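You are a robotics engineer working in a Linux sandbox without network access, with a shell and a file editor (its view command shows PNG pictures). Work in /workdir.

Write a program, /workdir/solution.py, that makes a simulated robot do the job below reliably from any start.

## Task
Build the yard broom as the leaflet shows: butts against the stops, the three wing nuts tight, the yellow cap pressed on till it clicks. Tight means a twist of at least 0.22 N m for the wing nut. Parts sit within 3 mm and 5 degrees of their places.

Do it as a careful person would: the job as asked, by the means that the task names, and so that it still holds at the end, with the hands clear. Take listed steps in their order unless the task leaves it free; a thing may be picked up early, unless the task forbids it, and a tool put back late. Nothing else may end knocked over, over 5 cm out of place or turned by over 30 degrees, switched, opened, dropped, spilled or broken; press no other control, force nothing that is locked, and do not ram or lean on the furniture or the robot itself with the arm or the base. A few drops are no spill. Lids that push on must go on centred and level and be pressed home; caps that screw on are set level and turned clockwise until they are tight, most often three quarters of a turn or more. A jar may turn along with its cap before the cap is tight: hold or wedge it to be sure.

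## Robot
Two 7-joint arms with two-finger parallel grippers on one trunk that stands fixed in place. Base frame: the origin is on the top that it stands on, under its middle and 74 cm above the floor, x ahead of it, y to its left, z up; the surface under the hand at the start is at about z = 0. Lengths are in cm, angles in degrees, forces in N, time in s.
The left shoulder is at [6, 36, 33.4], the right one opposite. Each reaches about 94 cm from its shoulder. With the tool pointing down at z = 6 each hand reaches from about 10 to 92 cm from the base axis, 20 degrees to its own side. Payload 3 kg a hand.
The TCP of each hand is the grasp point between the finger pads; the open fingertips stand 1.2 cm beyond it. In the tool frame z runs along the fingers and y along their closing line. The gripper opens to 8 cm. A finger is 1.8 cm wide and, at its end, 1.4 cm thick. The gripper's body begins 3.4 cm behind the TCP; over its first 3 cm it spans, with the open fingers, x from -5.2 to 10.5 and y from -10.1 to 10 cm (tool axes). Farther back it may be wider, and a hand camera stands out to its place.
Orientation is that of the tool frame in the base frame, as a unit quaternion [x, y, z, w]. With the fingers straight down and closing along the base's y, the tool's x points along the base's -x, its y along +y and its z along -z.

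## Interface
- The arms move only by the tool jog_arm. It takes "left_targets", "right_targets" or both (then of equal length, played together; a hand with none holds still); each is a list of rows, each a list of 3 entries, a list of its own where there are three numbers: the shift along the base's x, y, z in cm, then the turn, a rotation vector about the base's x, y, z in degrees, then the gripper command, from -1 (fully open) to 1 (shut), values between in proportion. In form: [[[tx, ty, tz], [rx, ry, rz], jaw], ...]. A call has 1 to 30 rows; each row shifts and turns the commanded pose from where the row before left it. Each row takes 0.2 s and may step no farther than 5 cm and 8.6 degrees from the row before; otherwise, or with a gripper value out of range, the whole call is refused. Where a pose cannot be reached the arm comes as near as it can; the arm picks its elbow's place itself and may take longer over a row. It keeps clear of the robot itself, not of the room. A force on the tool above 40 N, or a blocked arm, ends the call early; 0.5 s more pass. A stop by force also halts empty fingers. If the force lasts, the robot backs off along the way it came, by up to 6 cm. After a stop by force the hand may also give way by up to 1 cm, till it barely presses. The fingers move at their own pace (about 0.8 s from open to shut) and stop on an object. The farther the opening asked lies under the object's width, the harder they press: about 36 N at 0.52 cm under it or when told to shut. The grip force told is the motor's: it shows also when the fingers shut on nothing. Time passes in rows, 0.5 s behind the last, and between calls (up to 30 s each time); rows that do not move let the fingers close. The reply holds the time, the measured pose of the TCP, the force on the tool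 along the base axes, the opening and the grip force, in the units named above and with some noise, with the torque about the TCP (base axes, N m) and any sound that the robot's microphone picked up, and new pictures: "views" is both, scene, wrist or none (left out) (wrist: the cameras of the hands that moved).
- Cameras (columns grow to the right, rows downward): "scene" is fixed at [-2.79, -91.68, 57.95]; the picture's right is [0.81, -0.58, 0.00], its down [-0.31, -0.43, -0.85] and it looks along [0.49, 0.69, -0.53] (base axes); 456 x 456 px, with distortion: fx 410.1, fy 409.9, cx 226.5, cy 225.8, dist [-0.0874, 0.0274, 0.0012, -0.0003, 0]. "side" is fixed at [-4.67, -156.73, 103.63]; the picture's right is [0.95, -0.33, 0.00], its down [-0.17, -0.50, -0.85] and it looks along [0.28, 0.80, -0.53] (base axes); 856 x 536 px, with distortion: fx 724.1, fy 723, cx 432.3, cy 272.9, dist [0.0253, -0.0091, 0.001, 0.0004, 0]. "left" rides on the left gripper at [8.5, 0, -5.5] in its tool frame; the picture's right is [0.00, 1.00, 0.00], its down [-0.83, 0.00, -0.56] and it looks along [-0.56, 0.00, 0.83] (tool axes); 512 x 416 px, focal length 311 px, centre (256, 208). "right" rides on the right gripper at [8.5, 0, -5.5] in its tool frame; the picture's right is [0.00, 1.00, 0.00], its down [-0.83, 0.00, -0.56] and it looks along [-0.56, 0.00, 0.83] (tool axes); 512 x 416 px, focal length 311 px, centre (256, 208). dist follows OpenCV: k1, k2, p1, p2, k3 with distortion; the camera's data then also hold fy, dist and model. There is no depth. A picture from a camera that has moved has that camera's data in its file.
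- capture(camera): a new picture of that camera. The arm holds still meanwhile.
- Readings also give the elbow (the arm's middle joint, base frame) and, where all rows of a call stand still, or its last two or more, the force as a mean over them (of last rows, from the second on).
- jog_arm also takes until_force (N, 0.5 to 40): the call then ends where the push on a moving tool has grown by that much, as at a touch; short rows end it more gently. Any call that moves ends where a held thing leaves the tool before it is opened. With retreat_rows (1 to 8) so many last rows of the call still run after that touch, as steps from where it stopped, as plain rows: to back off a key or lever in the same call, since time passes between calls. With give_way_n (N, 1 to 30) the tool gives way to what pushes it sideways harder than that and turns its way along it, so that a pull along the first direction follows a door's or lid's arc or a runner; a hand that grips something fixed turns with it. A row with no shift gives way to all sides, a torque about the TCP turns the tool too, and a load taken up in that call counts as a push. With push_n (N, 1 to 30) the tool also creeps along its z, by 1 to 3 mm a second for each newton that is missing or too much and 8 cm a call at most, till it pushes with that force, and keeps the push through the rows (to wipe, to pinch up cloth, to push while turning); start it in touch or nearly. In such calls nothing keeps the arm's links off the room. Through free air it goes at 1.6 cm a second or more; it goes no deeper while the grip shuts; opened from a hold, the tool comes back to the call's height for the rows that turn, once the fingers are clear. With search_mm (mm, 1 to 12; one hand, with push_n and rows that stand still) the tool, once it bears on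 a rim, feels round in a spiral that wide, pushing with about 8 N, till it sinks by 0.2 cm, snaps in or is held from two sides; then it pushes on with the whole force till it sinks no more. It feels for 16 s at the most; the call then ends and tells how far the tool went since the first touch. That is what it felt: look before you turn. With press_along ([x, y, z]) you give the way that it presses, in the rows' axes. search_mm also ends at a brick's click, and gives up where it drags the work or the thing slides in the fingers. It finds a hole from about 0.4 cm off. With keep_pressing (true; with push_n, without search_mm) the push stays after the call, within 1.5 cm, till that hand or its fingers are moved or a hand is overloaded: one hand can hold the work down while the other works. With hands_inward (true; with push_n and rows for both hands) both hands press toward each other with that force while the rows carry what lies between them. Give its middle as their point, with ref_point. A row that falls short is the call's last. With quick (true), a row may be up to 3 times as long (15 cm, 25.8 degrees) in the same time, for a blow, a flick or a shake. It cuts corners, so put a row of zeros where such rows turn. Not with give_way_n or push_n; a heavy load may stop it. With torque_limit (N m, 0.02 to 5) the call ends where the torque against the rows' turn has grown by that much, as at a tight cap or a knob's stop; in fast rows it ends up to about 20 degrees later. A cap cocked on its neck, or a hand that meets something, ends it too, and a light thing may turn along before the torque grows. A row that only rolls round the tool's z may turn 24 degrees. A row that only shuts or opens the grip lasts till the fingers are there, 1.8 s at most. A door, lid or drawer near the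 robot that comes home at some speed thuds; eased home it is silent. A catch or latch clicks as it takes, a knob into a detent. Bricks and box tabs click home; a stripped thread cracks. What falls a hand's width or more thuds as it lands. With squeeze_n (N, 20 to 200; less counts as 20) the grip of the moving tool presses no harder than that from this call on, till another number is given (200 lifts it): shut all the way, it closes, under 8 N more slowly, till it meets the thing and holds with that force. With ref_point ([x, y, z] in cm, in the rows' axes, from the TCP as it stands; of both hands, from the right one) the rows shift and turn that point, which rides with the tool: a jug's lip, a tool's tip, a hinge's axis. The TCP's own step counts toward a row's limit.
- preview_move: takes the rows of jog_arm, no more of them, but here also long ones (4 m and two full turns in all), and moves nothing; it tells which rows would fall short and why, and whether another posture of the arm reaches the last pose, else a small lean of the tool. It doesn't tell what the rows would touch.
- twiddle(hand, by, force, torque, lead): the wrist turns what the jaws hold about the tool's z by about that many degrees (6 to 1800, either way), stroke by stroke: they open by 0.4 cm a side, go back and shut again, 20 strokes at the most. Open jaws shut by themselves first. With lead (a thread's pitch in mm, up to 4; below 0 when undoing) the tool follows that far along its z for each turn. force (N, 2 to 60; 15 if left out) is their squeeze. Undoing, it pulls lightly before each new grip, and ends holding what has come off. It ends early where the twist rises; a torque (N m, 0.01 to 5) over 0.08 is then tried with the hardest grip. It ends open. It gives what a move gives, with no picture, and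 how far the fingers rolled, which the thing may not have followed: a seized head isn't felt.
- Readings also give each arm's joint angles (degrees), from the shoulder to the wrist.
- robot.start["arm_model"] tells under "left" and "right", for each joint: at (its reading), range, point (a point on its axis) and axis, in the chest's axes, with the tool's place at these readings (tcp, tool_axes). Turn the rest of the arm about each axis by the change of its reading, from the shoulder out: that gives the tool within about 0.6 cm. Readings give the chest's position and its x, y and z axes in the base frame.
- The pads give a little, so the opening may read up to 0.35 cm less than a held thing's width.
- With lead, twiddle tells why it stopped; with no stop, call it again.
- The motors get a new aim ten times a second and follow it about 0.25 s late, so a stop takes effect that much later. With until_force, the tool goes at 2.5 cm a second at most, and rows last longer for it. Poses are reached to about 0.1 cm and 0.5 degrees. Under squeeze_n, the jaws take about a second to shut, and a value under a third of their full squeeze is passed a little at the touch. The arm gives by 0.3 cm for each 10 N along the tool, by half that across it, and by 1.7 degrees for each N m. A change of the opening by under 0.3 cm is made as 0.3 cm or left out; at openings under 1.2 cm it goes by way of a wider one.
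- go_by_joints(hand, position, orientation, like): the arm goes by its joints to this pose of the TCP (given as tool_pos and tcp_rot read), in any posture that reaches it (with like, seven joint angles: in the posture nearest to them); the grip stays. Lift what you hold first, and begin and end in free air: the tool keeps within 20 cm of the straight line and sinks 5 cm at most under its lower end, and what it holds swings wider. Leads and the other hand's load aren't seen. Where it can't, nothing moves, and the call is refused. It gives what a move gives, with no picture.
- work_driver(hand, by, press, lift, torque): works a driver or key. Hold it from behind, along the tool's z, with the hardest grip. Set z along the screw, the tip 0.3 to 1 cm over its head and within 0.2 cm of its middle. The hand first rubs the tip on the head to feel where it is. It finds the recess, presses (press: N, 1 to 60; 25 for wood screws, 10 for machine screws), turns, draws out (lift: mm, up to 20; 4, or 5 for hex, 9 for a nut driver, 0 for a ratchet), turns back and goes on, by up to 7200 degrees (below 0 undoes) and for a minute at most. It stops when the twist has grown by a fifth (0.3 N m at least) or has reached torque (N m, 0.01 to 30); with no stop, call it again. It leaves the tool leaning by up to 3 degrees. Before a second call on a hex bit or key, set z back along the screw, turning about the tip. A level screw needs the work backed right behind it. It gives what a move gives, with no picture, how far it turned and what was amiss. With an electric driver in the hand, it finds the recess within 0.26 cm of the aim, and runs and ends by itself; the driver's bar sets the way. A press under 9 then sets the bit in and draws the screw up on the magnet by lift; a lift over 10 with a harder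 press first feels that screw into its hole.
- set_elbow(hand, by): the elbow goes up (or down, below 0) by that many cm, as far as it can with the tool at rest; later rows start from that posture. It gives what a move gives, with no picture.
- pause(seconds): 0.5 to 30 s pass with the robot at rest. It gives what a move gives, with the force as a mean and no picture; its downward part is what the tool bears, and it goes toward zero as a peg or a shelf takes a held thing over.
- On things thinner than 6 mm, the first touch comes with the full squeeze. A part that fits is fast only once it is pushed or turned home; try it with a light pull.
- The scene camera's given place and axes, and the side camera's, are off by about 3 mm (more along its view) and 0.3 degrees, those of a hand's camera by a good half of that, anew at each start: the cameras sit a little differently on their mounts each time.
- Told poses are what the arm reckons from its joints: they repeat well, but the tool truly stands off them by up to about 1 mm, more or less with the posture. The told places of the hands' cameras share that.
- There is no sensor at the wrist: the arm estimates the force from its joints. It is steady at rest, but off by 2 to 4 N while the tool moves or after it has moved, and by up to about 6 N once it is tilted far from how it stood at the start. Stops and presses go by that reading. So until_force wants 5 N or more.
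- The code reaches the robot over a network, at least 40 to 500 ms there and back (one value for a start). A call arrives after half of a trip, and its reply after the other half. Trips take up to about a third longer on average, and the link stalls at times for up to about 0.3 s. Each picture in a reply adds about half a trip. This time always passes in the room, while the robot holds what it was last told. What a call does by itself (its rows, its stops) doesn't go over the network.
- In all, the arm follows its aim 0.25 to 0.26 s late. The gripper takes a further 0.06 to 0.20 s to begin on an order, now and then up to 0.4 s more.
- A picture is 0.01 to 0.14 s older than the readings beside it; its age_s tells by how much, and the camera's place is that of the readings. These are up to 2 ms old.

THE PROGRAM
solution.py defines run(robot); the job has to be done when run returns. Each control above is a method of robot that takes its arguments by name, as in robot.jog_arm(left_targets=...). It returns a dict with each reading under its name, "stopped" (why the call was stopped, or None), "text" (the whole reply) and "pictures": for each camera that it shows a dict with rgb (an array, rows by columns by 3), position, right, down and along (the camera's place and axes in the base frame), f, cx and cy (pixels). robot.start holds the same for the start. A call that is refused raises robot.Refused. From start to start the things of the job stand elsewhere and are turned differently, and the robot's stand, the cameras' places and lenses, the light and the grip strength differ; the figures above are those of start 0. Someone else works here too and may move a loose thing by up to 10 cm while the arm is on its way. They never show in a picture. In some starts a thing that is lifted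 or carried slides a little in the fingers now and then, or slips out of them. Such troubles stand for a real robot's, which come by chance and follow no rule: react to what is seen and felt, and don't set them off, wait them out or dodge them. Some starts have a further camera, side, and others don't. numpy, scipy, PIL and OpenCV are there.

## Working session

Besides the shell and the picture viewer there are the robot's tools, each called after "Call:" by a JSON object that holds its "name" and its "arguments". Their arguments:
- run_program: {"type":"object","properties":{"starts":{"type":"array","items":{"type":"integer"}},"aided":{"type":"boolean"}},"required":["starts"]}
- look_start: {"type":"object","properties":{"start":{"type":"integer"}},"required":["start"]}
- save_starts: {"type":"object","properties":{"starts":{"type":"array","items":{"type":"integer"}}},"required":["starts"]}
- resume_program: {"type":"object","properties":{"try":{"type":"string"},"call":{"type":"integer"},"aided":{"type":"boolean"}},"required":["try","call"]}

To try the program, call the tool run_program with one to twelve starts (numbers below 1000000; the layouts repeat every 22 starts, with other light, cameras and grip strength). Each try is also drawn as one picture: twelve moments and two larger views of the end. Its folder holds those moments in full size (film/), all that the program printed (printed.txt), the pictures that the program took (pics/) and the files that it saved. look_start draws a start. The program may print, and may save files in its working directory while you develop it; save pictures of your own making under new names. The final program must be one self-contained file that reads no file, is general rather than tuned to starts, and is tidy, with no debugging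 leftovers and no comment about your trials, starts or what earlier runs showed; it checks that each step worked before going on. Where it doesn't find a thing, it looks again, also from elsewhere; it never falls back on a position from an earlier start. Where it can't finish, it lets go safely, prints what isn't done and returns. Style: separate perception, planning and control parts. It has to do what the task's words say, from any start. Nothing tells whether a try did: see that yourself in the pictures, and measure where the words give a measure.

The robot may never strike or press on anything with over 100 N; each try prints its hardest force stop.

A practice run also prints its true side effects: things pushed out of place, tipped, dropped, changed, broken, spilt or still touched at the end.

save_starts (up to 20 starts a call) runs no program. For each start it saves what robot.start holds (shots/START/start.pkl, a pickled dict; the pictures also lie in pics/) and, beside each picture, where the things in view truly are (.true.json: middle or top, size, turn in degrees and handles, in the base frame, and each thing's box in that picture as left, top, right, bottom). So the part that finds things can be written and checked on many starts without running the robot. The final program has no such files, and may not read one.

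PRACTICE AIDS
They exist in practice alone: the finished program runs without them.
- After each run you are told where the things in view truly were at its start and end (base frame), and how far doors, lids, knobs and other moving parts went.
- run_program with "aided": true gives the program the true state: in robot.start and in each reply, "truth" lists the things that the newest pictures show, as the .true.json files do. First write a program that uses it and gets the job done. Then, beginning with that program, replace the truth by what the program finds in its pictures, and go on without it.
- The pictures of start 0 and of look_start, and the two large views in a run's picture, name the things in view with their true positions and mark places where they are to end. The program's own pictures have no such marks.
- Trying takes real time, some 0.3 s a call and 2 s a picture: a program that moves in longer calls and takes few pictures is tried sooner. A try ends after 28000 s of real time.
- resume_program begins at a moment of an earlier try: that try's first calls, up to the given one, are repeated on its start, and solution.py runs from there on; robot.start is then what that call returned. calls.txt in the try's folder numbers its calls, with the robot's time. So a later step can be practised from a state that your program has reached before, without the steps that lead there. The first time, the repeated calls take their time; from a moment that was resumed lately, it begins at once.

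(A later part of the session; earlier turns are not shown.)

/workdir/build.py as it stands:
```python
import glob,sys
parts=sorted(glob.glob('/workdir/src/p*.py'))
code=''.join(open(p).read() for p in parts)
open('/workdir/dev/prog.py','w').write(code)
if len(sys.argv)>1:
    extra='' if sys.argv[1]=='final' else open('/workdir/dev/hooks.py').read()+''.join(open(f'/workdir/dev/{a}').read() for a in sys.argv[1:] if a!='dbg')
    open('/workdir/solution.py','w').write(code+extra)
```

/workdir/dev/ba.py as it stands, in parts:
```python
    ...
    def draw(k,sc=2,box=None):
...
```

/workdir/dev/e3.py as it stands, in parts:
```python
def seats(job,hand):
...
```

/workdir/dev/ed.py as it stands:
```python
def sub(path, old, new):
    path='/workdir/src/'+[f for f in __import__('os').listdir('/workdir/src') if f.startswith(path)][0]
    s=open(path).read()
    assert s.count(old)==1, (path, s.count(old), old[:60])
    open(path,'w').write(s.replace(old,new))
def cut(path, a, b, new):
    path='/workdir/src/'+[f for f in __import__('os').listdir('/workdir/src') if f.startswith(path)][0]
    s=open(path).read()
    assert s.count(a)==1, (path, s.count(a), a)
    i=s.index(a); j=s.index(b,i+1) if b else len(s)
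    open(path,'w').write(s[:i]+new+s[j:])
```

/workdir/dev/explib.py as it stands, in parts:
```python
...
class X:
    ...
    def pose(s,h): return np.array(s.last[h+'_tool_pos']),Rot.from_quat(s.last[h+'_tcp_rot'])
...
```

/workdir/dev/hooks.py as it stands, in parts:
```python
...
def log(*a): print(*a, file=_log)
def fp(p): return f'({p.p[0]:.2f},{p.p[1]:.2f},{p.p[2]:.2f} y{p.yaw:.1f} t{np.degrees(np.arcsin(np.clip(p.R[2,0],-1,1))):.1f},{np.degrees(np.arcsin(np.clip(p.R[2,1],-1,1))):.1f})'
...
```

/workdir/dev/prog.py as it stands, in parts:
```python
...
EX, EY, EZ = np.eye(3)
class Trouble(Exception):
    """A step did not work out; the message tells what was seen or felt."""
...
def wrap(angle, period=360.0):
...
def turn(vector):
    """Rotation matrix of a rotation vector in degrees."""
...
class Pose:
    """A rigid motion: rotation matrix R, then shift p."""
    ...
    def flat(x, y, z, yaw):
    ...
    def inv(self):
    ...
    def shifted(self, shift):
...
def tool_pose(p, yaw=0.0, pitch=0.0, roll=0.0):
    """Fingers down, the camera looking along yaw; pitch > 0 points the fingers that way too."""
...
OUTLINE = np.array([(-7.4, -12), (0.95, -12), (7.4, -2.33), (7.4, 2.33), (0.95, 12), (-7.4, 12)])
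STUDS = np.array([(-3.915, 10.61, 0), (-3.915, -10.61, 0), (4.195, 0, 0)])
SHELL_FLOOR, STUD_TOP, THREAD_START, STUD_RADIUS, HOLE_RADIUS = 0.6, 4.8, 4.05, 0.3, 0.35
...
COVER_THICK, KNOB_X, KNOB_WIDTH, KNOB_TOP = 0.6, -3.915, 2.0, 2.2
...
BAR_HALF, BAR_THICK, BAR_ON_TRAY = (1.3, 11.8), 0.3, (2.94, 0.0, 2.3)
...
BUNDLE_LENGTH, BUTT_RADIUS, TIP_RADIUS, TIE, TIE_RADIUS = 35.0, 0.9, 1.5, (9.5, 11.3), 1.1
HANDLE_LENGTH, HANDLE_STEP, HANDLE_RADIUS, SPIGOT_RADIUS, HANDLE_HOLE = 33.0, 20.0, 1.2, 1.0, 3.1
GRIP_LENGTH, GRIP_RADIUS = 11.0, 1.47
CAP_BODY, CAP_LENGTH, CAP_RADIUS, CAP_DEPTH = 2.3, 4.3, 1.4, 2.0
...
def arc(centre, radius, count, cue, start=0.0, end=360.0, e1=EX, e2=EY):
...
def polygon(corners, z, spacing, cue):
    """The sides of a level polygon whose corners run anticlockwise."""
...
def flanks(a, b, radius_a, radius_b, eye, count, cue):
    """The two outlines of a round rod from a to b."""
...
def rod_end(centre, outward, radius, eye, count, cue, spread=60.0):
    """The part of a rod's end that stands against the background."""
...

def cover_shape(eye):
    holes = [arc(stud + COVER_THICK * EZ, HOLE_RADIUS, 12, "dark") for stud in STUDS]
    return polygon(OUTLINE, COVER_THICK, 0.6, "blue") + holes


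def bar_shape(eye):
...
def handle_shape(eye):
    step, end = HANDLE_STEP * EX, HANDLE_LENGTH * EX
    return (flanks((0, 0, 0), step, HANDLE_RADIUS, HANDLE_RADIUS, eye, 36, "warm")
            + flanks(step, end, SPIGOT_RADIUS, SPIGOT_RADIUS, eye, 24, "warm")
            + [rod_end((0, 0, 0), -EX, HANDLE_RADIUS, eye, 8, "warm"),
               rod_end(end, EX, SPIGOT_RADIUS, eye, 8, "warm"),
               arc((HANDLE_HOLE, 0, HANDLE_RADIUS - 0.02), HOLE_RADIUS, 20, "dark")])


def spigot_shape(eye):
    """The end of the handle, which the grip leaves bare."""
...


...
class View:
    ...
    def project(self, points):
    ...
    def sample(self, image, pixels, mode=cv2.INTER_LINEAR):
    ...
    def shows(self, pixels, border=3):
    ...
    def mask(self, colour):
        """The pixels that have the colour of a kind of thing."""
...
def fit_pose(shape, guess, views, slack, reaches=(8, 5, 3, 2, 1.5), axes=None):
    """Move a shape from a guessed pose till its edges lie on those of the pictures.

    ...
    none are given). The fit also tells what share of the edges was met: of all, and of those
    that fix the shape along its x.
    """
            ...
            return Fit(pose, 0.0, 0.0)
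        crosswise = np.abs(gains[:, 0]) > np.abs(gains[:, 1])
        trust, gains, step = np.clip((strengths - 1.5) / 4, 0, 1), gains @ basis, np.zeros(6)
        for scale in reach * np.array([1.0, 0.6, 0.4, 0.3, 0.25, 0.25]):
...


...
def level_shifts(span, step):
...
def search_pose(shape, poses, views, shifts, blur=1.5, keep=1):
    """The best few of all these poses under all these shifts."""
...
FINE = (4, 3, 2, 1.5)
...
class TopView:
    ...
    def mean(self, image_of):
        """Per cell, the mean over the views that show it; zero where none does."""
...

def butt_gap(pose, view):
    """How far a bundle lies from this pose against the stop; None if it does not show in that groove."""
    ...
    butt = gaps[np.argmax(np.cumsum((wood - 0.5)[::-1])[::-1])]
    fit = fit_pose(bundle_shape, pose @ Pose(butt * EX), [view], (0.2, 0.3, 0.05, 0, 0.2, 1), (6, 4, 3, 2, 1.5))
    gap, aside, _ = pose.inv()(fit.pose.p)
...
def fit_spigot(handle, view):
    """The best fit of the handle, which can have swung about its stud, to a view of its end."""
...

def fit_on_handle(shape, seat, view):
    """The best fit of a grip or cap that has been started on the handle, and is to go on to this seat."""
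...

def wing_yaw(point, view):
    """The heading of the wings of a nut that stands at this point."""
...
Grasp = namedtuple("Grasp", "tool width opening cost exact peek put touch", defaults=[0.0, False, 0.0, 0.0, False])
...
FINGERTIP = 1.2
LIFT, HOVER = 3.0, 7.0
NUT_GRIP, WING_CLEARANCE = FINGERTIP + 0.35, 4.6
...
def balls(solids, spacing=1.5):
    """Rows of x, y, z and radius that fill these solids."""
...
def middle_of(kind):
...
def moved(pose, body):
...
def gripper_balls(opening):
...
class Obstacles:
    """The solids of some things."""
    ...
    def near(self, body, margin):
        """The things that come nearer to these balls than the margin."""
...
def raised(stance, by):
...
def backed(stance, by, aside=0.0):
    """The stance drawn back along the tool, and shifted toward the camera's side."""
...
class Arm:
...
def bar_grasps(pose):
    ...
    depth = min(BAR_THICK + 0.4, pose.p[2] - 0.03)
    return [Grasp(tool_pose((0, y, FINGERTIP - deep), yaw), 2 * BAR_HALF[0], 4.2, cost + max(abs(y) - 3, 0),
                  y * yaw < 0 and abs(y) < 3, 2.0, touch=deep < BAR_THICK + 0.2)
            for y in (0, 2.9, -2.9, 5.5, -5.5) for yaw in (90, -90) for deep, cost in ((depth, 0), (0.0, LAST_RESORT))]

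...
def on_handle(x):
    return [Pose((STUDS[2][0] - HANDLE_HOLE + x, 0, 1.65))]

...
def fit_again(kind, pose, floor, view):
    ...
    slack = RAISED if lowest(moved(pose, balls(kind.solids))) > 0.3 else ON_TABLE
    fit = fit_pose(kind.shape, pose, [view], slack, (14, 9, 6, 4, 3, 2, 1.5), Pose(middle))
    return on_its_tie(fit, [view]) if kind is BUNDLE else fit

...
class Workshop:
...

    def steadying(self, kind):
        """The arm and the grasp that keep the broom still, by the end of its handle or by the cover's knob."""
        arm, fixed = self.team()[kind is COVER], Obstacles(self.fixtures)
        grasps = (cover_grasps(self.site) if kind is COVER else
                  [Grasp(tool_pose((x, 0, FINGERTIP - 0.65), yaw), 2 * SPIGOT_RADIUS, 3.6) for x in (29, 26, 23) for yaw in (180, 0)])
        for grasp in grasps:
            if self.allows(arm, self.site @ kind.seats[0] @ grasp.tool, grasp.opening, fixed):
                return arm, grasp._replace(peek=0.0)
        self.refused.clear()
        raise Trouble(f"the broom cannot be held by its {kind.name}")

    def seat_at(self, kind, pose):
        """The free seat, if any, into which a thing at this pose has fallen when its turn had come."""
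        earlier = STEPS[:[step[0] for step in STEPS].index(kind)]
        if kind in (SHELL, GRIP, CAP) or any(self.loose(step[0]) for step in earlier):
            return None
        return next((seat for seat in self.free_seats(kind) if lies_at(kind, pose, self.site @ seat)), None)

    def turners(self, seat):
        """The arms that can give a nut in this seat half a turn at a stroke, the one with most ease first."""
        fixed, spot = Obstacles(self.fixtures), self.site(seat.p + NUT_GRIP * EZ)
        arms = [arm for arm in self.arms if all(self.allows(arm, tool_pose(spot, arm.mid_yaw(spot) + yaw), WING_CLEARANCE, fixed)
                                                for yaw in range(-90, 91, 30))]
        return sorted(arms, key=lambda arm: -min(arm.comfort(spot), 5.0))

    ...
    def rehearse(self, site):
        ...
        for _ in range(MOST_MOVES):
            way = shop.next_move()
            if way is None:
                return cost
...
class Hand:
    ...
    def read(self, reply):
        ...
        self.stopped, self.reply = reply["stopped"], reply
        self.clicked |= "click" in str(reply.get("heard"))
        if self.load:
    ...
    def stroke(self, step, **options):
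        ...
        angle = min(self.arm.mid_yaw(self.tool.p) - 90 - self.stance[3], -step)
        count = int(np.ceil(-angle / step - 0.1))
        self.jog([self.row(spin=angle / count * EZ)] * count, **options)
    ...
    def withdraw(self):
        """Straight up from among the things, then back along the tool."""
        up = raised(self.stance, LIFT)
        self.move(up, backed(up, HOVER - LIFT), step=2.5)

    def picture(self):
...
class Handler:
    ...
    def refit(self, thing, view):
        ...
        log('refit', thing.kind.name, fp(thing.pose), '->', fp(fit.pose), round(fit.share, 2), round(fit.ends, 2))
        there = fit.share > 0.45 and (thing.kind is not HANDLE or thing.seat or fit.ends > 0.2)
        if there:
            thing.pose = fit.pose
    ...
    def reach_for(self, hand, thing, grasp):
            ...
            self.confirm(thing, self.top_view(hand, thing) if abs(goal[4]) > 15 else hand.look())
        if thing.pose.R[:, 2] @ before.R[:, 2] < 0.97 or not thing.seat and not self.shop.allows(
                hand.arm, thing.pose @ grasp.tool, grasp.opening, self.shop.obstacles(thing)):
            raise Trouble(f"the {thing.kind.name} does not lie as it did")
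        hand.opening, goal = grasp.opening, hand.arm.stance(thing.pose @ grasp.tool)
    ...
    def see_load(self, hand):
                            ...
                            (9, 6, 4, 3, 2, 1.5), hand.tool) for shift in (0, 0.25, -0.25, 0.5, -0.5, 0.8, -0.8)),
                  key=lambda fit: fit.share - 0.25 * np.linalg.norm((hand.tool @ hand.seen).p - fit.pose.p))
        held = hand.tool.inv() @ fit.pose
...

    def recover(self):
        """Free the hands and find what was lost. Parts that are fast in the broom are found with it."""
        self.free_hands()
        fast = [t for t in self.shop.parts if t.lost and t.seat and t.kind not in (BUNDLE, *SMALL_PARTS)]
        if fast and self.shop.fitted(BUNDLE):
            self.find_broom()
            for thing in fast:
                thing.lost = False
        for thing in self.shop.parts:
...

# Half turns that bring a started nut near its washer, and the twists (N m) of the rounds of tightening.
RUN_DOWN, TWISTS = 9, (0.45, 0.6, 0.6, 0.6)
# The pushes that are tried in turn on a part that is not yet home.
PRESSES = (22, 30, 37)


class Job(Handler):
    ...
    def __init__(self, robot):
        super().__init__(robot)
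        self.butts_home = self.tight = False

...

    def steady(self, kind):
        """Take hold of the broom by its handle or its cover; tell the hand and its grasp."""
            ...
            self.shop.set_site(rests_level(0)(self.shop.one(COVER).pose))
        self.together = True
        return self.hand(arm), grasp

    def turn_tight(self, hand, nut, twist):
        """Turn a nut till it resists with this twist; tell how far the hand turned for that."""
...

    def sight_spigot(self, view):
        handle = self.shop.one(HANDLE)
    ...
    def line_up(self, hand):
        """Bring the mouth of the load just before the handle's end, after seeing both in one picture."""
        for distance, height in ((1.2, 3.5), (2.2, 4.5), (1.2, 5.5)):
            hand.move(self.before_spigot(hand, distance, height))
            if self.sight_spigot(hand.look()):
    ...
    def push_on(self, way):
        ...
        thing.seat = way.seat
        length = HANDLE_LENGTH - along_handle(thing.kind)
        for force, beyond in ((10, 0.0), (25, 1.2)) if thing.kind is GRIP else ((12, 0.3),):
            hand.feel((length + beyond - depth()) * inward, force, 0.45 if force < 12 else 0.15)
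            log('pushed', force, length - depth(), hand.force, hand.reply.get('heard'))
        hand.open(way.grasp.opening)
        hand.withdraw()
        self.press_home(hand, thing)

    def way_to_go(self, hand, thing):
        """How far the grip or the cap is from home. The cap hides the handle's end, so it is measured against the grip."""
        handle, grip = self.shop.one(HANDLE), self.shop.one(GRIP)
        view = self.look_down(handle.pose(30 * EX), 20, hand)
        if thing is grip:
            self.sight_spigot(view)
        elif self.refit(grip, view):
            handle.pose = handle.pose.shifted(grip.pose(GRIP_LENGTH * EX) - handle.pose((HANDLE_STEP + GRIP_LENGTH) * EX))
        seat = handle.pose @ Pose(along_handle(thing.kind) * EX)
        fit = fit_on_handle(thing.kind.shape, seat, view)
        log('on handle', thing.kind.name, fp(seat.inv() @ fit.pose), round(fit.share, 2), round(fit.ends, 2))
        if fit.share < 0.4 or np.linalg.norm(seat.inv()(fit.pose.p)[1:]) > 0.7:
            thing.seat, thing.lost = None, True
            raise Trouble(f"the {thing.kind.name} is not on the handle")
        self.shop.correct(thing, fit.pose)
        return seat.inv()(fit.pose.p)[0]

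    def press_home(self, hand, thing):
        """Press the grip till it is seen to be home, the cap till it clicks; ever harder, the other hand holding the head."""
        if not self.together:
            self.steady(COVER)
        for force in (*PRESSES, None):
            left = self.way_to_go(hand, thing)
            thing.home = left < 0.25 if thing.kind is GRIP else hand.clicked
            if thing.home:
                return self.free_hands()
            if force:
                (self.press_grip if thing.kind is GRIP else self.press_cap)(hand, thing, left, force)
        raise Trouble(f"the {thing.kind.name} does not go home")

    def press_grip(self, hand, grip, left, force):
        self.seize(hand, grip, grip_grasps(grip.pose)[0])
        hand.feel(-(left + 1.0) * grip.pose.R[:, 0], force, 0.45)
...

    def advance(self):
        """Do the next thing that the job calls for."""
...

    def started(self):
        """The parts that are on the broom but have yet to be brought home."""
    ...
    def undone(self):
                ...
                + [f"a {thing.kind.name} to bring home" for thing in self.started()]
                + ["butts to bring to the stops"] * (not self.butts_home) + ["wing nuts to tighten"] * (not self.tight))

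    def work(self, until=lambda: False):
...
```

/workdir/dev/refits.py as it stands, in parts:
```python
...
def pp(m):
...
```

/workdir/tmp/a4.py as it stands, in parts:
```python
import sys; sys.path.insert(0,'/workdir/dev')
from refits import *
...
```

```bash
cd /workdir; cat > tmp/e1.py <<'EOF'
import sys; sys.path.insert(0,'/workdir/dev')
from ed import *
# 1 sound, 2 stroke
sub('p50','''self.clicked |= "click" in str(reply.get("heard"))''','''self.clicked |= any(sound in str(reply.get("heard")) for sound in ("click", "snap"))''')
sub('p50','''count = int(np.ceil(-angle / step - 0.1))''','''count = min(int(np.ceil(-angle / step - 0.1)), 30)''')
# 9 withdraw
sub('p50','''        """Straight up from among the things, then back along the tool."""
        up = raised(self.stance, LIFT)
        self.move(up, backed(up, HOVER - LIFT), step=2.5)
''','''        """Straight up from among the things, then back along the tool as far as the arm goes."""
        up = raised(self.stance, LIFT)
        self.jog(self.rows([up, backed(up, HOVER - LIFT)], 2.5))
        if self.stopped:
            raise Trouble(f"the {self.side} arm was held up: {self.stopped}")
''')
# 4 refit
sub('p60','''        there = fit.share > 0.45 and (thing.kind is not HANDLE or thing.seat or fit.ends > 0.2)
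''','''        there = fit.share > (0.35 if thing.kind is COVER and thing.seat else 0.45)
''')
# 5 re-check
sub('p60','''        if thing.pose.R[:, 2] @ before.R[:, 2] < 0.97 or not thing.seat and not self.shop.allows(
                hand.arm, thing.pose @ grasp.tool, grasp.opening, self.shop.obstacles(thing)):
''','''        body = moved(thing.pose @ grasp.tool, gripper_balls(round(grasp.opening, 1)))
        if thing.pose.R[:, 2] @ before.R[:, 2] < 0.97 or not thing.seat and self.shop.obstacles(thing).near(body, -0.1):
''')
EOF
python3 tmp/e1.py; grep -n "on handle grip\|^spigot" runs/0{33,34,35,36,37,38,39,40}*/log.txt | grep -B1 "on handle grip" | cut -c1-220 | head -60
```

```text
runs/040_start37/log.txt:1391:spigot (44.62,41.53,1.53 y70.3 t-0.2,-0.0) -> (44.53,41.55,1.52 y70.4 t-0.2,0.0) 0.55 0.64 in head (1.37,-0.00,1.65 y-0.0 t-0.2,0.0)
runs/040_start37/log.txt:1392:on handle grip (0.02,-0.05,0.02 y0.5 t0.0,-0.0) 0.77 0.58
--
runs/040_start42/log.txt:1419:spigot (38.84,59.05,1.58 y91.3 t-0.1,0.0) -> (38.75,59.08,1.58 y91.4 t-0.1,0.0) 0.67 0.93 in head (1.03,-0.00,1.65 y1.4 t-0.1,0.0)
runs/040_start42/log.txt:1420:on handle grip (2.15,0.06,-0.01 y0.0 t0.0,0.0) 0.44 0.08
runs/040_start42/log.txt:1437:spigot (38.75,59.08,1.58 y91.4 t-0.1,0.0) -> (38.68,56.97,1.61 y91.7 t-0.1,0.0) 0.88 0.93 in head (-1.08,-0.06,1.65 y1.7 t-0.1,0.0)
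runs/040_start42/log.txt:1438:on handle grip (2.28,-0.09,-0.01 y-0.0 t0.0,-0.0) 0.56 0.33
runs/040_start42/log.txt:1453:spigot (38.68,56.97,1.61 y91.7 t-0.1,0.0) -> (38.85,55.30,1.64 y91.4 t-0.0,0.0) 0.93 0.93 in head (-2.75,-0.10,1.65 y1.4 t-0.0,0.0)
runs/040_start42/log.txt:1454:on handle grip (2.48,-0.13,-0.00 y0.0 t0.0,-0.0) 0.4 0.08
runs/040_start42/log.txt:1467:spigot (38.85,55.30,1.64 y91.4 t-0.0,0.0) -> (38.77,55.28,1.65 y91.6 t-0.0,0.0) 0.9 0.86 in head (-2.77,-0.11,1.65 y1.6 t-0.0,0.0)
runs/040_start42/log.txt:1468:on handle grip (2.24,-0.20,0.00 y0.3 t0.0,-0.0) 0.53 0.42
runs/040_start42/log.txt:1539:spigot (38.98,51.47,1.65 y93.0 t-0.0,0.0) -> (37.47,50.43,1.65 y95.8 t-0.0,0.0) 0.02 0.0 in head (-3.69,-0.18,1.65 y4.4 t-0.0,0.0)
runs/040_start42/log.txt:1540:on handle grip (3.79,-0.03,-0.05 y-0.0 t0.0,-0.0) 0.57 0.75
runs/040_start42/log.txt:1556:spigot (38.98,51.47,1.65 y93.0 t-0.0,0.0) -> (38.94,52.82,1.65 y92.9 t-0.0,0.0) 0.93 0.86 in head (-1.41,-0.07,1.65 y1.5 t-0.0,0.0)
runs/040_start42/log.txt:1557:on handle grip (0.06,-0.15,-0.05 y0.6 t0.0,-0.0) 0.6 0.73
--
runs/040_start44/log.txt:1449:spigot (37.57,-34.76,1.55 y-83.5 t-0.2,0.0) -> (37.70,-34.76,1.55 y-83.3 t-0.2,0.0) 0.64 0.86 in head (0.91,-0.01,1.65 y2.5 t-0.2,0.0)
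runs/040_start44/log.txt:1450:on handle grip (0.00,-0.03,0.04 y-0.1 t0.0,0.0) 0.97 0.95grep: runs/037*/log.txt: No such file or directory
```

```bash
cd /workdir; grep -n "refit handle\|views': 'wrist" runs/040_start41/log.txt | grep -B1 "refit handle" | cut -c1-170 | head -40; grep -n "found handle\|stock handle" runs/040_start41/log.txt
```

```text
186:  #66 149.5 L1 [34.25 20.32  8.44] [ 9.8  0.2 -0.1] F[ 0.2 -3.   1.4] Mz-0.06 w3.98 e0 {'views': 'wrist'}  
187:refit handle (11.64,16.63,1.19 y9.7 t0.0,0.0) -> (13.12,16.93,1.19 y9.0 t0.0,0.0) 0.04 0.75
--
630:  #398 692.0 R1 [25.51 27.86  8.84] [11.8  2.  -0.3] F[-2.5  0.7  0.4] Mz0.16 w3.98 e-11 {'views': 'wrist'}  
631:refit handle (3.16,23.18,0.82 y11.9 t1.8,0.1) -> (3.39,23.15,0.82 y12.3 t1.8,0.1) 0.54 0.0
57:stock handle (11.64,16.63,1.19 y9.7 t0.0,0.0)
221:found handle (1.38,21.86,3.06 y12.5 t1.2,-0.0)
666:found handle (44.86,31.63,0.92 y-168.7 t5.1,0.4)
```

```bash
cd /workdir; python3 - <<'EOF'
import sys; sys.path.insert(0,'/workdir/dev')
from ed import *
sub('p30','''def wing_yaw(point, view):''','''def grip_gap(handle, view):
    """How far the grip is from home, by the wood that it leaves bare at the handle's end."""
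    gaps = np.arange(-1.0, CAP_DEPTH - 0.1, 0.05)
    return first_wood(handle @ Pose((HANDLE_STEP + GRIP_LENGTH) * EX), gaps, SPIGOT_RADIUS + 0.2, view)


def wing_yaw(point, view):''')
cut('p30','def butt_gap(pose, view):','    fit = fit_pose(bundle_shape, pose @ Pose(butt * EX)','''def first_wood(pose, xs, z, view):
    """The x, in the axes of this pose, from which on a ridge at the height z shows as wood."""
    ridge = pose([[(x, y, z) for y in (-0.3, 0, 0.3)] for x in xs])
    wood = view.sample(np.float32(view.mask("warm")), view.project(ridge)).mean(1)
    return xs[np.argmax(np.cumsum((wood - 0.5)[::-1])[::-1])]


def butt_gap(pose, view):
    """How far a bundle lies from this pose against the stop; None if it does not show in that groove."""
    butt = first_wood(pose, np.arange(-2.0, 5.0, 0.05), 0.8, view)
''')
EOF
python3 build.py; cat > tmp/g1.py <<'EOF'
import sys,re; sys.path.insert(0,'/workdir/dev')
from refits import *
ims=[]
for run in ('040_start37','040_start42','040_start44'):
    n=None; prev=None
    for l in open(glob.glob(f'/workdir/runs/{run}*/log.txt')[0]):
        if "'views': 'wrist'" in l: n=int(l.split()[0][1:])
        m=re.match(rf'spigot {P} -> {P} (\S+)',l)
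        if m: prev=m.groups()
        if l.startswith('on handle grip'):
            v=V(run,n); h=pp(prev[:6])@Pose(-33*EX)
            fit=fit_spigot(h,v)
            print(run,n,round(fit.share,2),round(grip_gap(fit.pose,v),2),l[:60].strip(), fit.pose.inv()(v.eye.p))
            ims.append(cv2.resize(draw(v,[(spigot_shape,fit.pose)],3,around(v,fit.pose(31*EX),60),1.6),(300,300)))
from PIL import Image
Image.fromarray(np.vstack([np.hstack(ims[:4]),np.hstack(ims[4:8])])).save('/workdir/tmp/m.png')
EOF
python3 tmp/g1.py
```

```text
040_start37 1112 0.55 0.05 on handle grip (0.02,-0.05,0.02 y0.5 t0.0,-0.0) 0.77 0.58 [29.812 -0.026 18.648]
040_start42 932 0.69 0.05 on handle grip (2.15,0.06,-0.01 y0.0 t0.0,0.0) 0.44 0.08 [29.932 -0.012 18.405]
040_start42 948 0.88 0.0 on handle grip (2.28,-0.09,-0.01 y-0.0 t0.0,-0.0) 0.56 0.33 [32.219 -0.016 18.424]
040_start42 962 0.9 0.0 on handle grip (2.48,-0.13,-0.00 y0.0 t0.0,-0.0) 0.4 0.08 [31.762  0.165 18.35 ]
040_start42 974 0.9 0.0 on handle grip (2.24,-0.20,0.00 y0.3 t0.0,-0.0) 0.53 0.42 [30.116 -0.065 18.343]
040_start42 1008 0.02 1.85 on handle grip (3.79,-0.03,-0.05 y-0.0 t0.0,-0.0) 0.57 0.75 [30.861 -1.451 18.315]
040_start42 1023 0.93 0.05 on handle grip (0.06,-0.15,-0.05 y0.6 t0.0,-0.0) 0.6 0.73 [28.653  0.087 18.34 ]
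040_start44 1143 0.64 0.0 on handle grip (0.00,-0.03,0.04 y-0.1 t0.0,0.0) 0.97 0.95 [29.88  -0.32  18.489]
```

View /workdir/tmp/m.png

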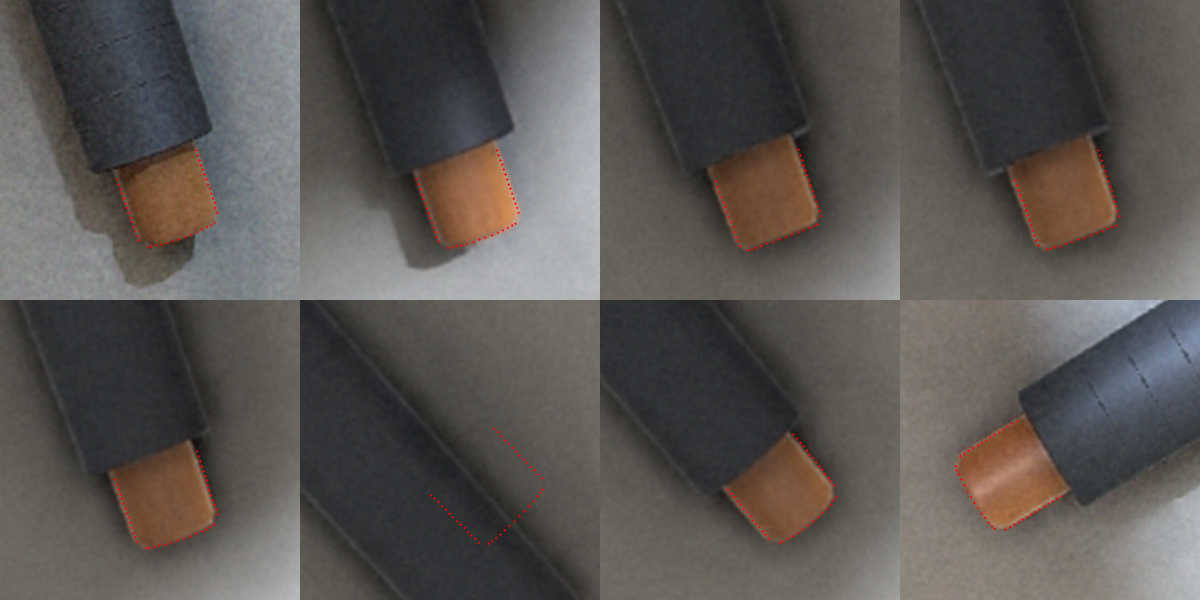

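```bash
cd /workdir; cat > tmp/e2.py <<'EOF'
import sys; sys.path.insert(0,'/workdir/dev')
from ed import *
sub('p70','''# Half turns that bring a started nut near its washer, and the twists (N m) of the rounds of tightening.
RUN_DOWN, TWISTS = 9, (0.45, 0.6, 0.6, 0.6)
# The pushes that are tried in turn on a part that is not yet home.
PRESSES = (22, 30, 37)
''','''# Half turns that bring a started nut near its washer, and the twist (N m) that it is tightened with.
RUN_DOWN, TWIST = 9, 0.45
# The pushes that are tried in turn on a part that is not yet home.
PRESSES = (22, 30, 38)
''')
sub('p70','self.butts_home = self.tight = False','self.butts_home = self.tight = self.straight = False')
cut('p70','    def steady(self, kind):','    def sight_spigot(self, view):','''    def hold_broom(self, kind):
        """Take hold of the broom by its cover, its handle or its grip; tell the hand."""
        arm, grasp = self.shop.steadying(kind)
        self.seize(self.hand(arm), self.shop.one(kind), grasp)
        if kind is COVER:
            self.shop.set_site(rests_level(0)(self.shop.one(COVER).pose))
        self.together = True
        return self.hand(arm)

    def follow_holder(self, hand):
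        """The hand that holds the head gives way to the pushes of this one, and the broom goes with it."""
        holder = self.other(hand)
        before = holder.tool.p
        holder.read(hand.reply)
        self.shop.set_site(self.shop.site.shifted((holder.tool.p - before) * (1, 1, 0)))

    def straighten(self):
        """The handle has play in its channel: swing it into line with the head. Tell whether it is."""
        shop = self.shop
        for attempt in range(4):
            view = self.look_down(shop.site(11 * EX), 30)
            self.sight_broom(view)
            askew = handle_swing(shop.site, view)
            log('ASKEW', askew)
            shop.swing_handle(askew)
            if abs(askew) < 0.5 or attempt == 3:
                return abs(askew) < 0.5
            self.hold_broom(COVER)
            hand = self.hold_broom(GRIP if shop.fitted(GRIP) else HANDLE)
            arm = (hand.tool.p - shop.site(STUDS[2])) * (1, 1, 0)
            hand.push(np.cross(EZ, arm) * -np.radians(askew) * (1 + 0.25 * attempt), 15, 0.15)
            hand.jog([hand.row()] * 2)
            self.free_hands()

    def turn_tight(self, hand, nut):
        """Turn a nut till it resists; tell how far the hand turned for that."""
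        stance = self.come_to_nut(hand, nut)
        for strokes in range(2 * RUN_DOWN):
            if hand.stroke(7, torque_limit=TWIST):
                break
            self.swing_back(hand, nut, stance)
        else:
            raise Trouble("a wing nut does not grow tight")
        log('tight after', strokes, stance[3] - hand.stance[3], hand.moment, hand.width, fp(self.shop.site))
        turned = stance[3] - hand.stance[3] + 180 * strokes
        hand.open(WING_CLEARANCE)
        hand.withdraw()
        return turned

    def tighten(self):
        """Go round the nuts till none gives. The fingers of the other hand stand either side of the handle, lest the broom turn.

        The fingers slip round a tight nut by some 35 degrees, till they meet its wings.
        """
        shop = self.shop
        self.straighten()
        arm, grasp = shop.straddling()
        self.reach_for(self.hand(arm), shop.one(HANDLE), grasp)
        hand, self.together = self.other(self.hand(arm)), True
        nuts = sorted(shop.fitted(NUT), key=lambda nut: -nut.seat.p[0])
        for lap in range(5):
            if max([self.turn_tight(hand, nut) for nut in nuts]) < 70 and lap:
                self.tight = True
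                return self.free_hands()
        raise Trouble("the wing nuts do not stay tight")

''')
sub('p70','''        self.together = True
        self.steady(COVER)

        def depth():''','''        self.together = True
        self.hold_broom(COVER)

        def depth():''')
sub('p70','''        for distance, height in ((1.2, 3.5), (2.2, 4.5), (1.2, 5.5)):
''','''        self.follow_holder(hand)
        for distance, height in ((1.2, 3.5), (2.2, 4.5), (1.2, 5.5)):
''')
cut('p70','        length = HANDLE_LENGTH - along_handle(thing.kind)','    def advance(self):','''        length = HANDLE_LENGTH - along_handle(thing.kind)
        hand.feel((length + 0.2 - depth()) * inward, 10, 0.45)
        if thing.kind is GRIP:
            hand.push((length + 1.0 - depth()) * inward, 20, 0.15)
        log('pushed', length - depth(), hand.force, hand.reply.get('heard'))
        hand.open(way.grasp.opening)
        hand.withdraw()
        self.press_home(hand, thing)

    def way_to_go(self, hand, thing):
        """How far the grip or the cap is from home."""
        handle = self.shop.one(HANDLE)
        self.follow_holder(hand)
        view = self.look_down(handle.pose(30 * EX), 20, hand)
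        left = grip_gap(handle.pose, view) if thing.kind is GRIP and self.sight_spigot(view) else -np.inf
        seat = handle.pose @ Pose(along_handle(thing.kind) * EX)
        if left < -0.5:
            fit = fit_on_handle(thing.kind.shape, seat, view)
            log('on handle', thing.kind.name, fp(seat.inv() @ fit.pose), round(fit.share, 2), round(fit.ends, 2))
            if fit.share < 0.4 or np.linalg.norm(seat.inv()(fit.pose.p)[1:]) > 0.7:
                thing.seat, thing.lost = None, True
                raise Trouble(f"the {thing.kind.name} is not on the handle")
            left = seat.inv()(fit.pose.p)[0]
        log('to go', thing.kind.name, left)
        self.shop.correct(thing, seat @ Pose(left * EX))
        return left

    def press_home(self, hand, thing):
        """Press the grip till it is seen to be home, the cap till it clicks; ever harder, the other hand holding the head."""
        if not self.together:
            self.hold_broom(COVER)
        for force in (*PRESSES, None):
            left = self.way_to_go(hand, thing)
            if thing.kind is CAP and not (force or hand.clicked) and left < 0.5:
                print("The cap is pressed home as hard as can be, but no click was heard.")
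                hand.clicked = True
            thing.home = left < 0.25 if thing.kind is GRIP else hand.clicked
            if thing.home:
                return self.free_hands()
            if force:
                (self.press_grip if thing.kind is GRIP else self.press_cap)(hand, thing, left, force)
        raise Trouble(f"the {thing.kind.name} does not go home")

    def press_grip(self, hand, grip, left, force):
        self.seize(hand, grip, grip_grasps(grip.pose)[0])
        hand.push(-(left + force / 15) * grip.pose.R[:, 0], force, 0.45)
        hand.open(hand.width + 1.5)
        hand.withdraw()

    def press_cap(self, hand, cap, left, force):
        """The cap would slide in the fingers, so the shut fingers push on its loop. Both arms give under the push."""
        hand.opening, inward = 0.0, -cap.pose.R[:, 0] * (1, 1, 0)
        start = hand.arm.stance(tool_pose((*cap.pose((CAP_LENGTH + 1.5) * EX)[:2], FINGERTIP + 0.6), cap.pose.yaw))
        self.travel(hand, raised(start, LIFT + 1), [start])
        hand.settle(raised(start, LIFT), 0.1)
        if hand.sink(start[2], 8.0, 0.5):
            raise Trouble("the fingers met something behind the cap")
        hand.push((left + 0.7 + force / 14) * inward, force, 0.1)
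        log('pressed', force, hand.tool.p - start[:3], hand.force, hand.reply.get('heard'))
        hand.move(start)
        hand.withdraw()

''')
sub('p70','''        way = shop.next_move()
        log('NEXT\'''','''        if not shop.loose(CAP):
            self.straight = self.straighten()
            return None
        way = shop.next_move()
        log('NEXT\'''')
cut('p70','    def recover(self):','    def started(self):','''    def recover(self):
        """Whatever went wrong may have jolted the bundles, so they are checked anew while they show."""
        super().recover()
        shop = self.shop
        if not shop.fitted(BAR) and shop.site and not shop.in_the_way(moved(shop.site, balls(HEAD_ROOM.solids)), 0.0):
            self.butts_home = False

''')
sub('p70','''+ ["butts to bring to the stops"] * (not self.butts_home) + ["wing nuts to tighten"] * (not self.tight))''',
'''+ ["butts to bring to the stops"] * (not self.butts_home) + ["wing nuts to tighten"] * (not self.tight)
                + ["handle to set straight"] * (not self.straight))''')
cut('p40','    def steadying(self, kind):','    def seat_at(self, kind, pose):','''    def steadying(self, kind):
        """The arm and the grasp by which the broom can be held: by the cover's knob, the end of the handle, or the grip."""
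        arm, fixed = self.team()[kind is COVER], Obstacles(self.fixtures)
        grasps = (kind.grasps(self.site) if kind is not HANDLE else
                  [Grasp(tool_pose((x, 0, FINGERTIP - 0.65), yaw), 2 * SPIGOT_RADIUS, 3.6) for x in (29, 26, 23) for yaw in (180, 0)])
        for grasp in grasps:
            if self.allows(arm, self.site @ kind.seats[0] @ grasp.tool, grasp.opening, fixed):
                return arm, grasp._replace(peek=0.0)
        self.refused.clear()
        raise Trouble(f"the broom cannot be held by its {kind.name}")

    def straddling(self):
        """The arm and the grasp whose fingers stand either side of the handle, as far apart as there is room."""
        (arm, grasp), handle = self.steadying(HANDLE), self.one(HANDLE)
        roomy = (opening for opening in (6.0, 4.8) if self.allows(arm, handle.pose @ grasp.tool, opening, self.obstacles(handle)))
        return arm, grasp._replace(opening=next(roomy, grasp.opening))

    def swing_handle(self, angle):
        """The handle, with all that is on it, has been seen at this angle to the head."""
        swung = Pose.flat(*STUDS[2], angle) @ Pose(-STUDS[2])
        for thing in self.fitted(HANDLE) + self.fitted(GRIP) + self.fitted(CAP):
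            self.correct(thing, self.site @ swung @ thing.kind.seats[0])

''')
sub('p10','''def spigot_shape(eye):''','''def shaft_shape(eye):
    """The part of the handle that shows between the cover and the grip."""
    return flanks(7.0 * EX, HANDLE_STEP * EX, HANDLE_RADIUS, HANDLE_RADIUS, eye, 30, "warm")


def spigot_shape(eye):''')
sub('p30','''def fit_on_handle(shape, seat, view):''','''def handle_swing(head, view):
    """The angle by which the handle has swung about its stud in a head at this pose."""
    pivot = head @ Pose(STUDS[2] + HANDLE_AXIS * EZ)
    poses = [pivot @ Pose.flat(0, 0, 0, yaw) @ Pose(-HANDLE_HOLE * EX) for yaw in np.arange(-4, 4.1, 0.25)]
    guess, = search_pose(shaft_shape, poses, [view], np.zeros((1, 3)))
    fit = fit_pose(shaft_shape, guess, [view], (0, 0.05, 0.3, 0, 0, 2), FINE, Pose(pivot.p, guess.R))
    if fit.share < 0.4:
        raise Trouble("the handle does not show in the head")
    return wrap(fit.pose.yaw - head.yaw)


def fit_on_handle(shape, seat, view):''')
sub('p10','HANDLE_LENGTH, HANDLE_STEP, HANDLE_RADIUS, SPIGOT_RADIUS, HANDLE_HOLE = 33.0, 20.0, 1.2, 1.0, 3.1','HANDLE_LENGTH, HANDLE_STEP, HANDLE_RADIUS, SPIGOT_RADIUS, HANDLE_HOLE, HANDLE_AXIS = 33.0, 20.0, 1.2, 1.0, 3.1, 1.65')
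sub('p40','HANDLE_HOLE + x, 0, 1.65))]','HANDLE_HOLE + x, 0, HANDLE_AXIS))]')
EOF
python3 tmp/e2.py; python3 build.py; grep -n "def work" -A28 src/p70*.py | head -5; python3 - <<'EOF'
import sys,re; sys.path.insert(0,'/workdir/dev')
from refits import *
# views of the cover from 22+ high with the handle fitted
for run,n,a,b,sh in refits('040*','cover'):
    if a.p[2]>2:
        v=V(run,n)
        if v.eye.p[2]>20: print(run,n,v.eye.p,sh)
EOF
```

```text
452:    def work(self, until=lambda: False):
453-        """Go on till the job is done, setting things right after each trouble. Give up where nothing comes of that."""
454-        best, steps, troubles, troubled = 0, 0, 0, False
455-        while self.undone() and not until():
456-            try:
040_start35 508 [41.741 15.936 36.174] 0.9
040_start37 916 [33.265  9.742 36.108] 0.84
040_start42 612 [40.028 26.338 35.904] 0.83
040_start42 996 [39.464 25.677 36.045] 0.9
```

```bash
cd /workdir; python3 - <<'EOF'
import sys; sys.path.insert(0,'/workdir/dev')
from ed import *
sub('p70','''        if not shop.loose(CAP):
            self.straight = self.straighten()
            return None
''','''        if not shop.loose(CAP):
            return self.finish()
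''')
sub('p70','''    def advance(self):''','''    def finish(self):
        if not self.straighten():
            print("The handle stays a little out of line with the head.")
        self.finished = True

    def advance(self):''')
sub('p70','self.tight = self.straight = False','self.tight = self.finished = False')
sub('p70','(not self.straight))','(not self.finished))')
EOF
python3 build.py; python3 - <<'EOF'
import sys,re; sys.path.insert(0,'/workdir/dev')
from refits import *
ims=[]
for run,n,a,b,sh in refits('040*','cover'):
    if a.p[2]>2:
        v=V(run,n)
        if v.eye.p[2]>20:
            head=rests_level(0)(b)
            s=handle_swing(head,v); print(run,n,head.inv()(v.eye.p),s)
            hp=head@Pose.flat(*STUDS[2],s)@Pose(-STUDS[2])@HANDLE.seats[0]
            ims.append(draw(v,[(cover_shape,b),(shaft_shape,hp)],1))
from PIL import Image
Image.fromarray(np.vstack([np.hstack(ims[:2]),np.hstack(ims[2:4])])).save('/workdir/tmp/m.png')
EOF
```

```text
040_start35 508 [ 0.596  0.329 36.174] 0.9386580523407702
040_start37 916 [ 0.48   0.024 36.108] -1.205885373124886
040_start42 612 [ 1.398 -0.032 35.904] -1.1964877372600995
040_start42 996 [ 4.576  1.047 36.045] 1.5394278106517163
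```

View /workdir/tmp/m.png

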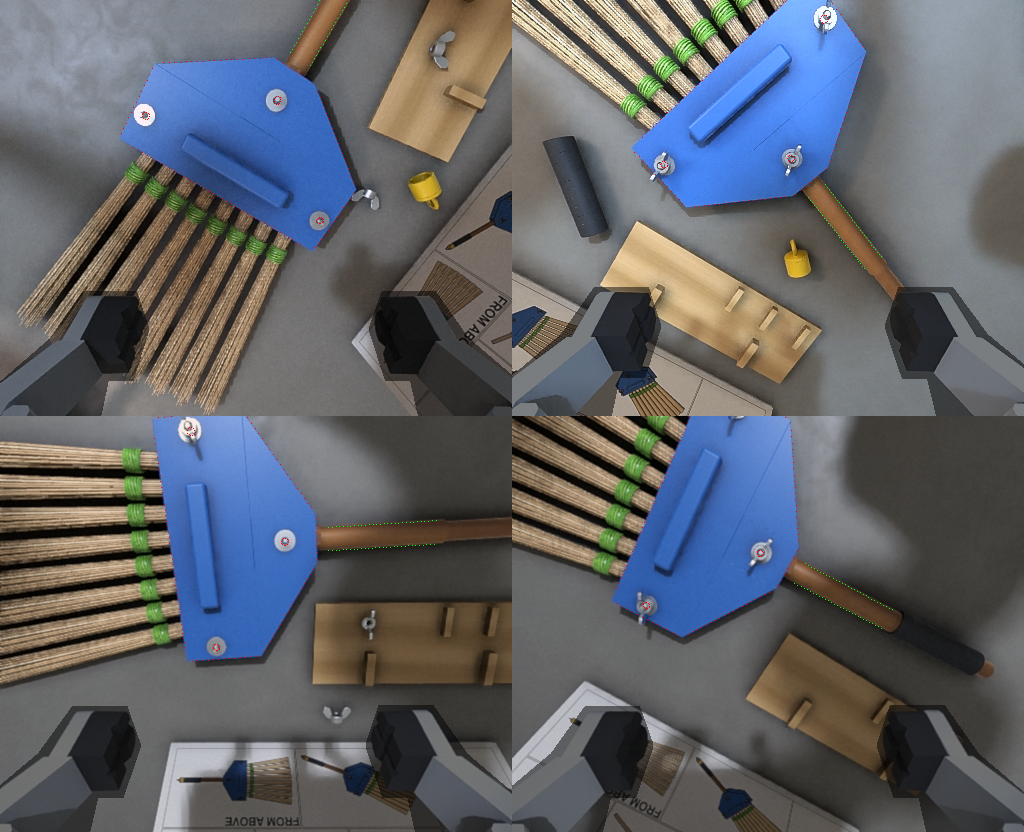

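```bash
cd /workdir; cat > tmp/e3.py <<'EOF'
import sys; sys.path.insert(0,'/workdir/dev')
from ed import *
sub('p70','view = self.look_down(shop.site(11 * EX), 30)','view = self.look_down(shop.site(9 * EX), 34)')
sub('p20','''        crosswise = np.abs(gains[:, 0]) > np.abs(gains[:, 1])
''','''        crosswise = np.greater(*np.abs(held.R[:2] @ gains[:, :3].T))
''')
sub('p20','''    that fix the shape along its x.''','''    that fix the shape along that x.''')
sub('p60','key=lambda fit: fit.share - 0.25 * np.linalg.norm','key=lambda fit: fit.share + 0.3 * fit.ends - 0.25 * np.linalg.norm')
sub('p40','''                  y * yaw < 0 and abs(y) < 3, 2.0, touch=deep < BAR_THICK + 0.2)
            for y in (0, 2.9, -2.9, 5.5, -5.5)''','''                  y * yaw < 0 and abs(y) < 4, 2.0, touch=deep < BAR_THICK + 0.2)
            for y in (0, 3.5, -3.5, 5.5, -5.5)''')
sub('p40','cost + max(abs(y) - 3, 0),','cost + max(abs(y) - 3.5, 0),')
sub('p40','''    fit = fit_pose(kind.shape, pose, [view], slack, (14, 9, 6, 4, 3, 2, 1.5), Pose(middle))
''','''    shifted, = search_pose(kind.shape, [pose], [view], level_shifts(1.2, 0.1), 2.0)
    fits = [fit_pose(kind.shape, guess, [view], slack, reaches, Pose.flat(*guess(middle_of(kind)), guess.yaw))
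            for guess, reaches in ((pose, (14, 9, 6, 4, 3, 2, 1.5)), (shifted, (6, 4, 3, 2, 1.5)))]
    fit = fits[fits[1].share > fits[0].share + 0.03]
''')
sub('p10','''def cover_shape(eye):
    holes = [arc(stud + COVER_THICK * EZ, HOLE_RADIUS, 12, "dark") for stud in STUDS]
    return polygon(OUTLINE, COVER_THICK, 0.6, "blue") + holes
''','''def cover_shape(eye):
    """The holes count only from close by, as in the hand."""
    holes = [arc(stud + COVER_THICK * EZ, HOLE_RADIUS, 12, "dark") for stud in STUDS]
    return polygon(OUTLINE, COVER_THICK, 0.6, "blue") + holes * int(eye[2] < 9)
''')
sub('p10','''    step, end = HANDLE_STEP * EX, HANDLE_LENGTH * EX
    return (flanks((0, 0, 0), step''','''    step, end = HANDLE_STEP * EX, HANDLE_LENGTH * EX
    hole = arc((HANDLE_HOLE, 0, HANDLE_RADIUS - 0.02), HOLE_RADIUS, 20, "dark")
    return (flanks((0, 0, 0), step''')
sub('p10','''            + [rod_end((0, 0, 0), -EX, HANDLE_RADIUS, eye, 8, "warm"),
               rod_end(end, EX, SPIGOT_RADIUS, eye, 8, "warm"),
               arc((HANDLE_HOLE, 0, HANDLE_RADIUS - 0.02), HOLE_RADIUS, 20, "dark")])''','''            + [rod_end((0, 0, 0), -EX, HANDLE_RADIUS, eye, 8, "warm"), rod_end(end, EX, SPIGOT_RADIUS, eye, 8, "warm")]
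            + [hole] * int(eye[2] < 9))''')
EOF
python3 tmp/e3.py; python3 build.py; cat tmp/s2.py; python3 - <<'EOF'
import sys,re; sys.path.insert(0,'/workdir/dev')
from refits import *
ims=[]
for run,n,a,b,sh in refits('040*','handle'):
    v=V(run,n)
    if a.p[2]<1.4 or 'start41' in run or 'start36' in run:
        h=b(HANDLE_HOLE*EX+1.2*EZ)
        if v.shows(v.project(h)):
            print(run,n,f(b),b.inv()(v.eye.p),sh)
            ims.append(cv2.resize(draw(v,[],2,around(v,h,60),1.4),(240,240)))
from PIL import Image
ims+= [ims[0]*0]*(-len(ims)%5)
Image.fromarray(np.vstack([np.hstack(ims[k:k+5]) for k in range(0,len(ims),5)])).save('/workdir/tmp/m.png')
EOF
```

```text
import sys; sys.path.insert(0,'/workdir/dev')
from refits import *
ds=sorted(glob.glob('runs/02[234]_*')+glob.glob('runs/036_*'))[int(sys.argv[1])::2]
for d in [d for d in ds if glob.glob(d+'/sv7.pkl')]:
    txt=open(d+'/log.txt').read(); vs=survey_views(d[5:]); out=[]; t=time.time()
    for k in (SHELL,BUNDLE,BAR,HANDLE,COVER,GRIP,CAP,TRAY):
        old=[pp(m)(middle_of(k)) for m in re.findall(rf'stock {k.name} {P}',txt)]
        new=[p(middle_of(k)) for p in k.find(vs)]
        if k is BUNDLE: new=new[:8]
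        else: new=new[:1]
        e=[min([np.linalg.norm(n-o) for n in new],default=99) for o in old]
        if len(new)!=len(old) or max(e,default=0)>0.25: out.append(f'{k.name} {len(old)}/{len(new)} {max(e,default=0):.2f}')
    print(d[5:],out,round(time.time()-t),flush=True)Traceback (most recent call last):
  File "<stdin>", line 8, in <module>
  File "/workdir/dev/prog.py", line 379, in shows
    return inside & (self.sample(self.clear, pixels, cv2.INTER_NEAREST) > 0)
                     ~~~~~~~~~~~^^^^^^^^^^^^^^^^^^^^^^^^^^^^^^^^^^^^^^^
  File "/workdir/dev/prog.py", line 374, in sample
    return values.reshape(-1, *image.shape[2:])[:len(flat)].reshape(*shape, *image.shape[2:])
           ~~~~~~~~~~~~~~~~~~~~~~~~~~~~~~~~~~~~~~~~~~~~~~~~~~~~~~~~^^^^^^^^^^^^^^^^^^^^^^^^^^
TypeError: reshape() takes exactly 1 argument (0 given)
```

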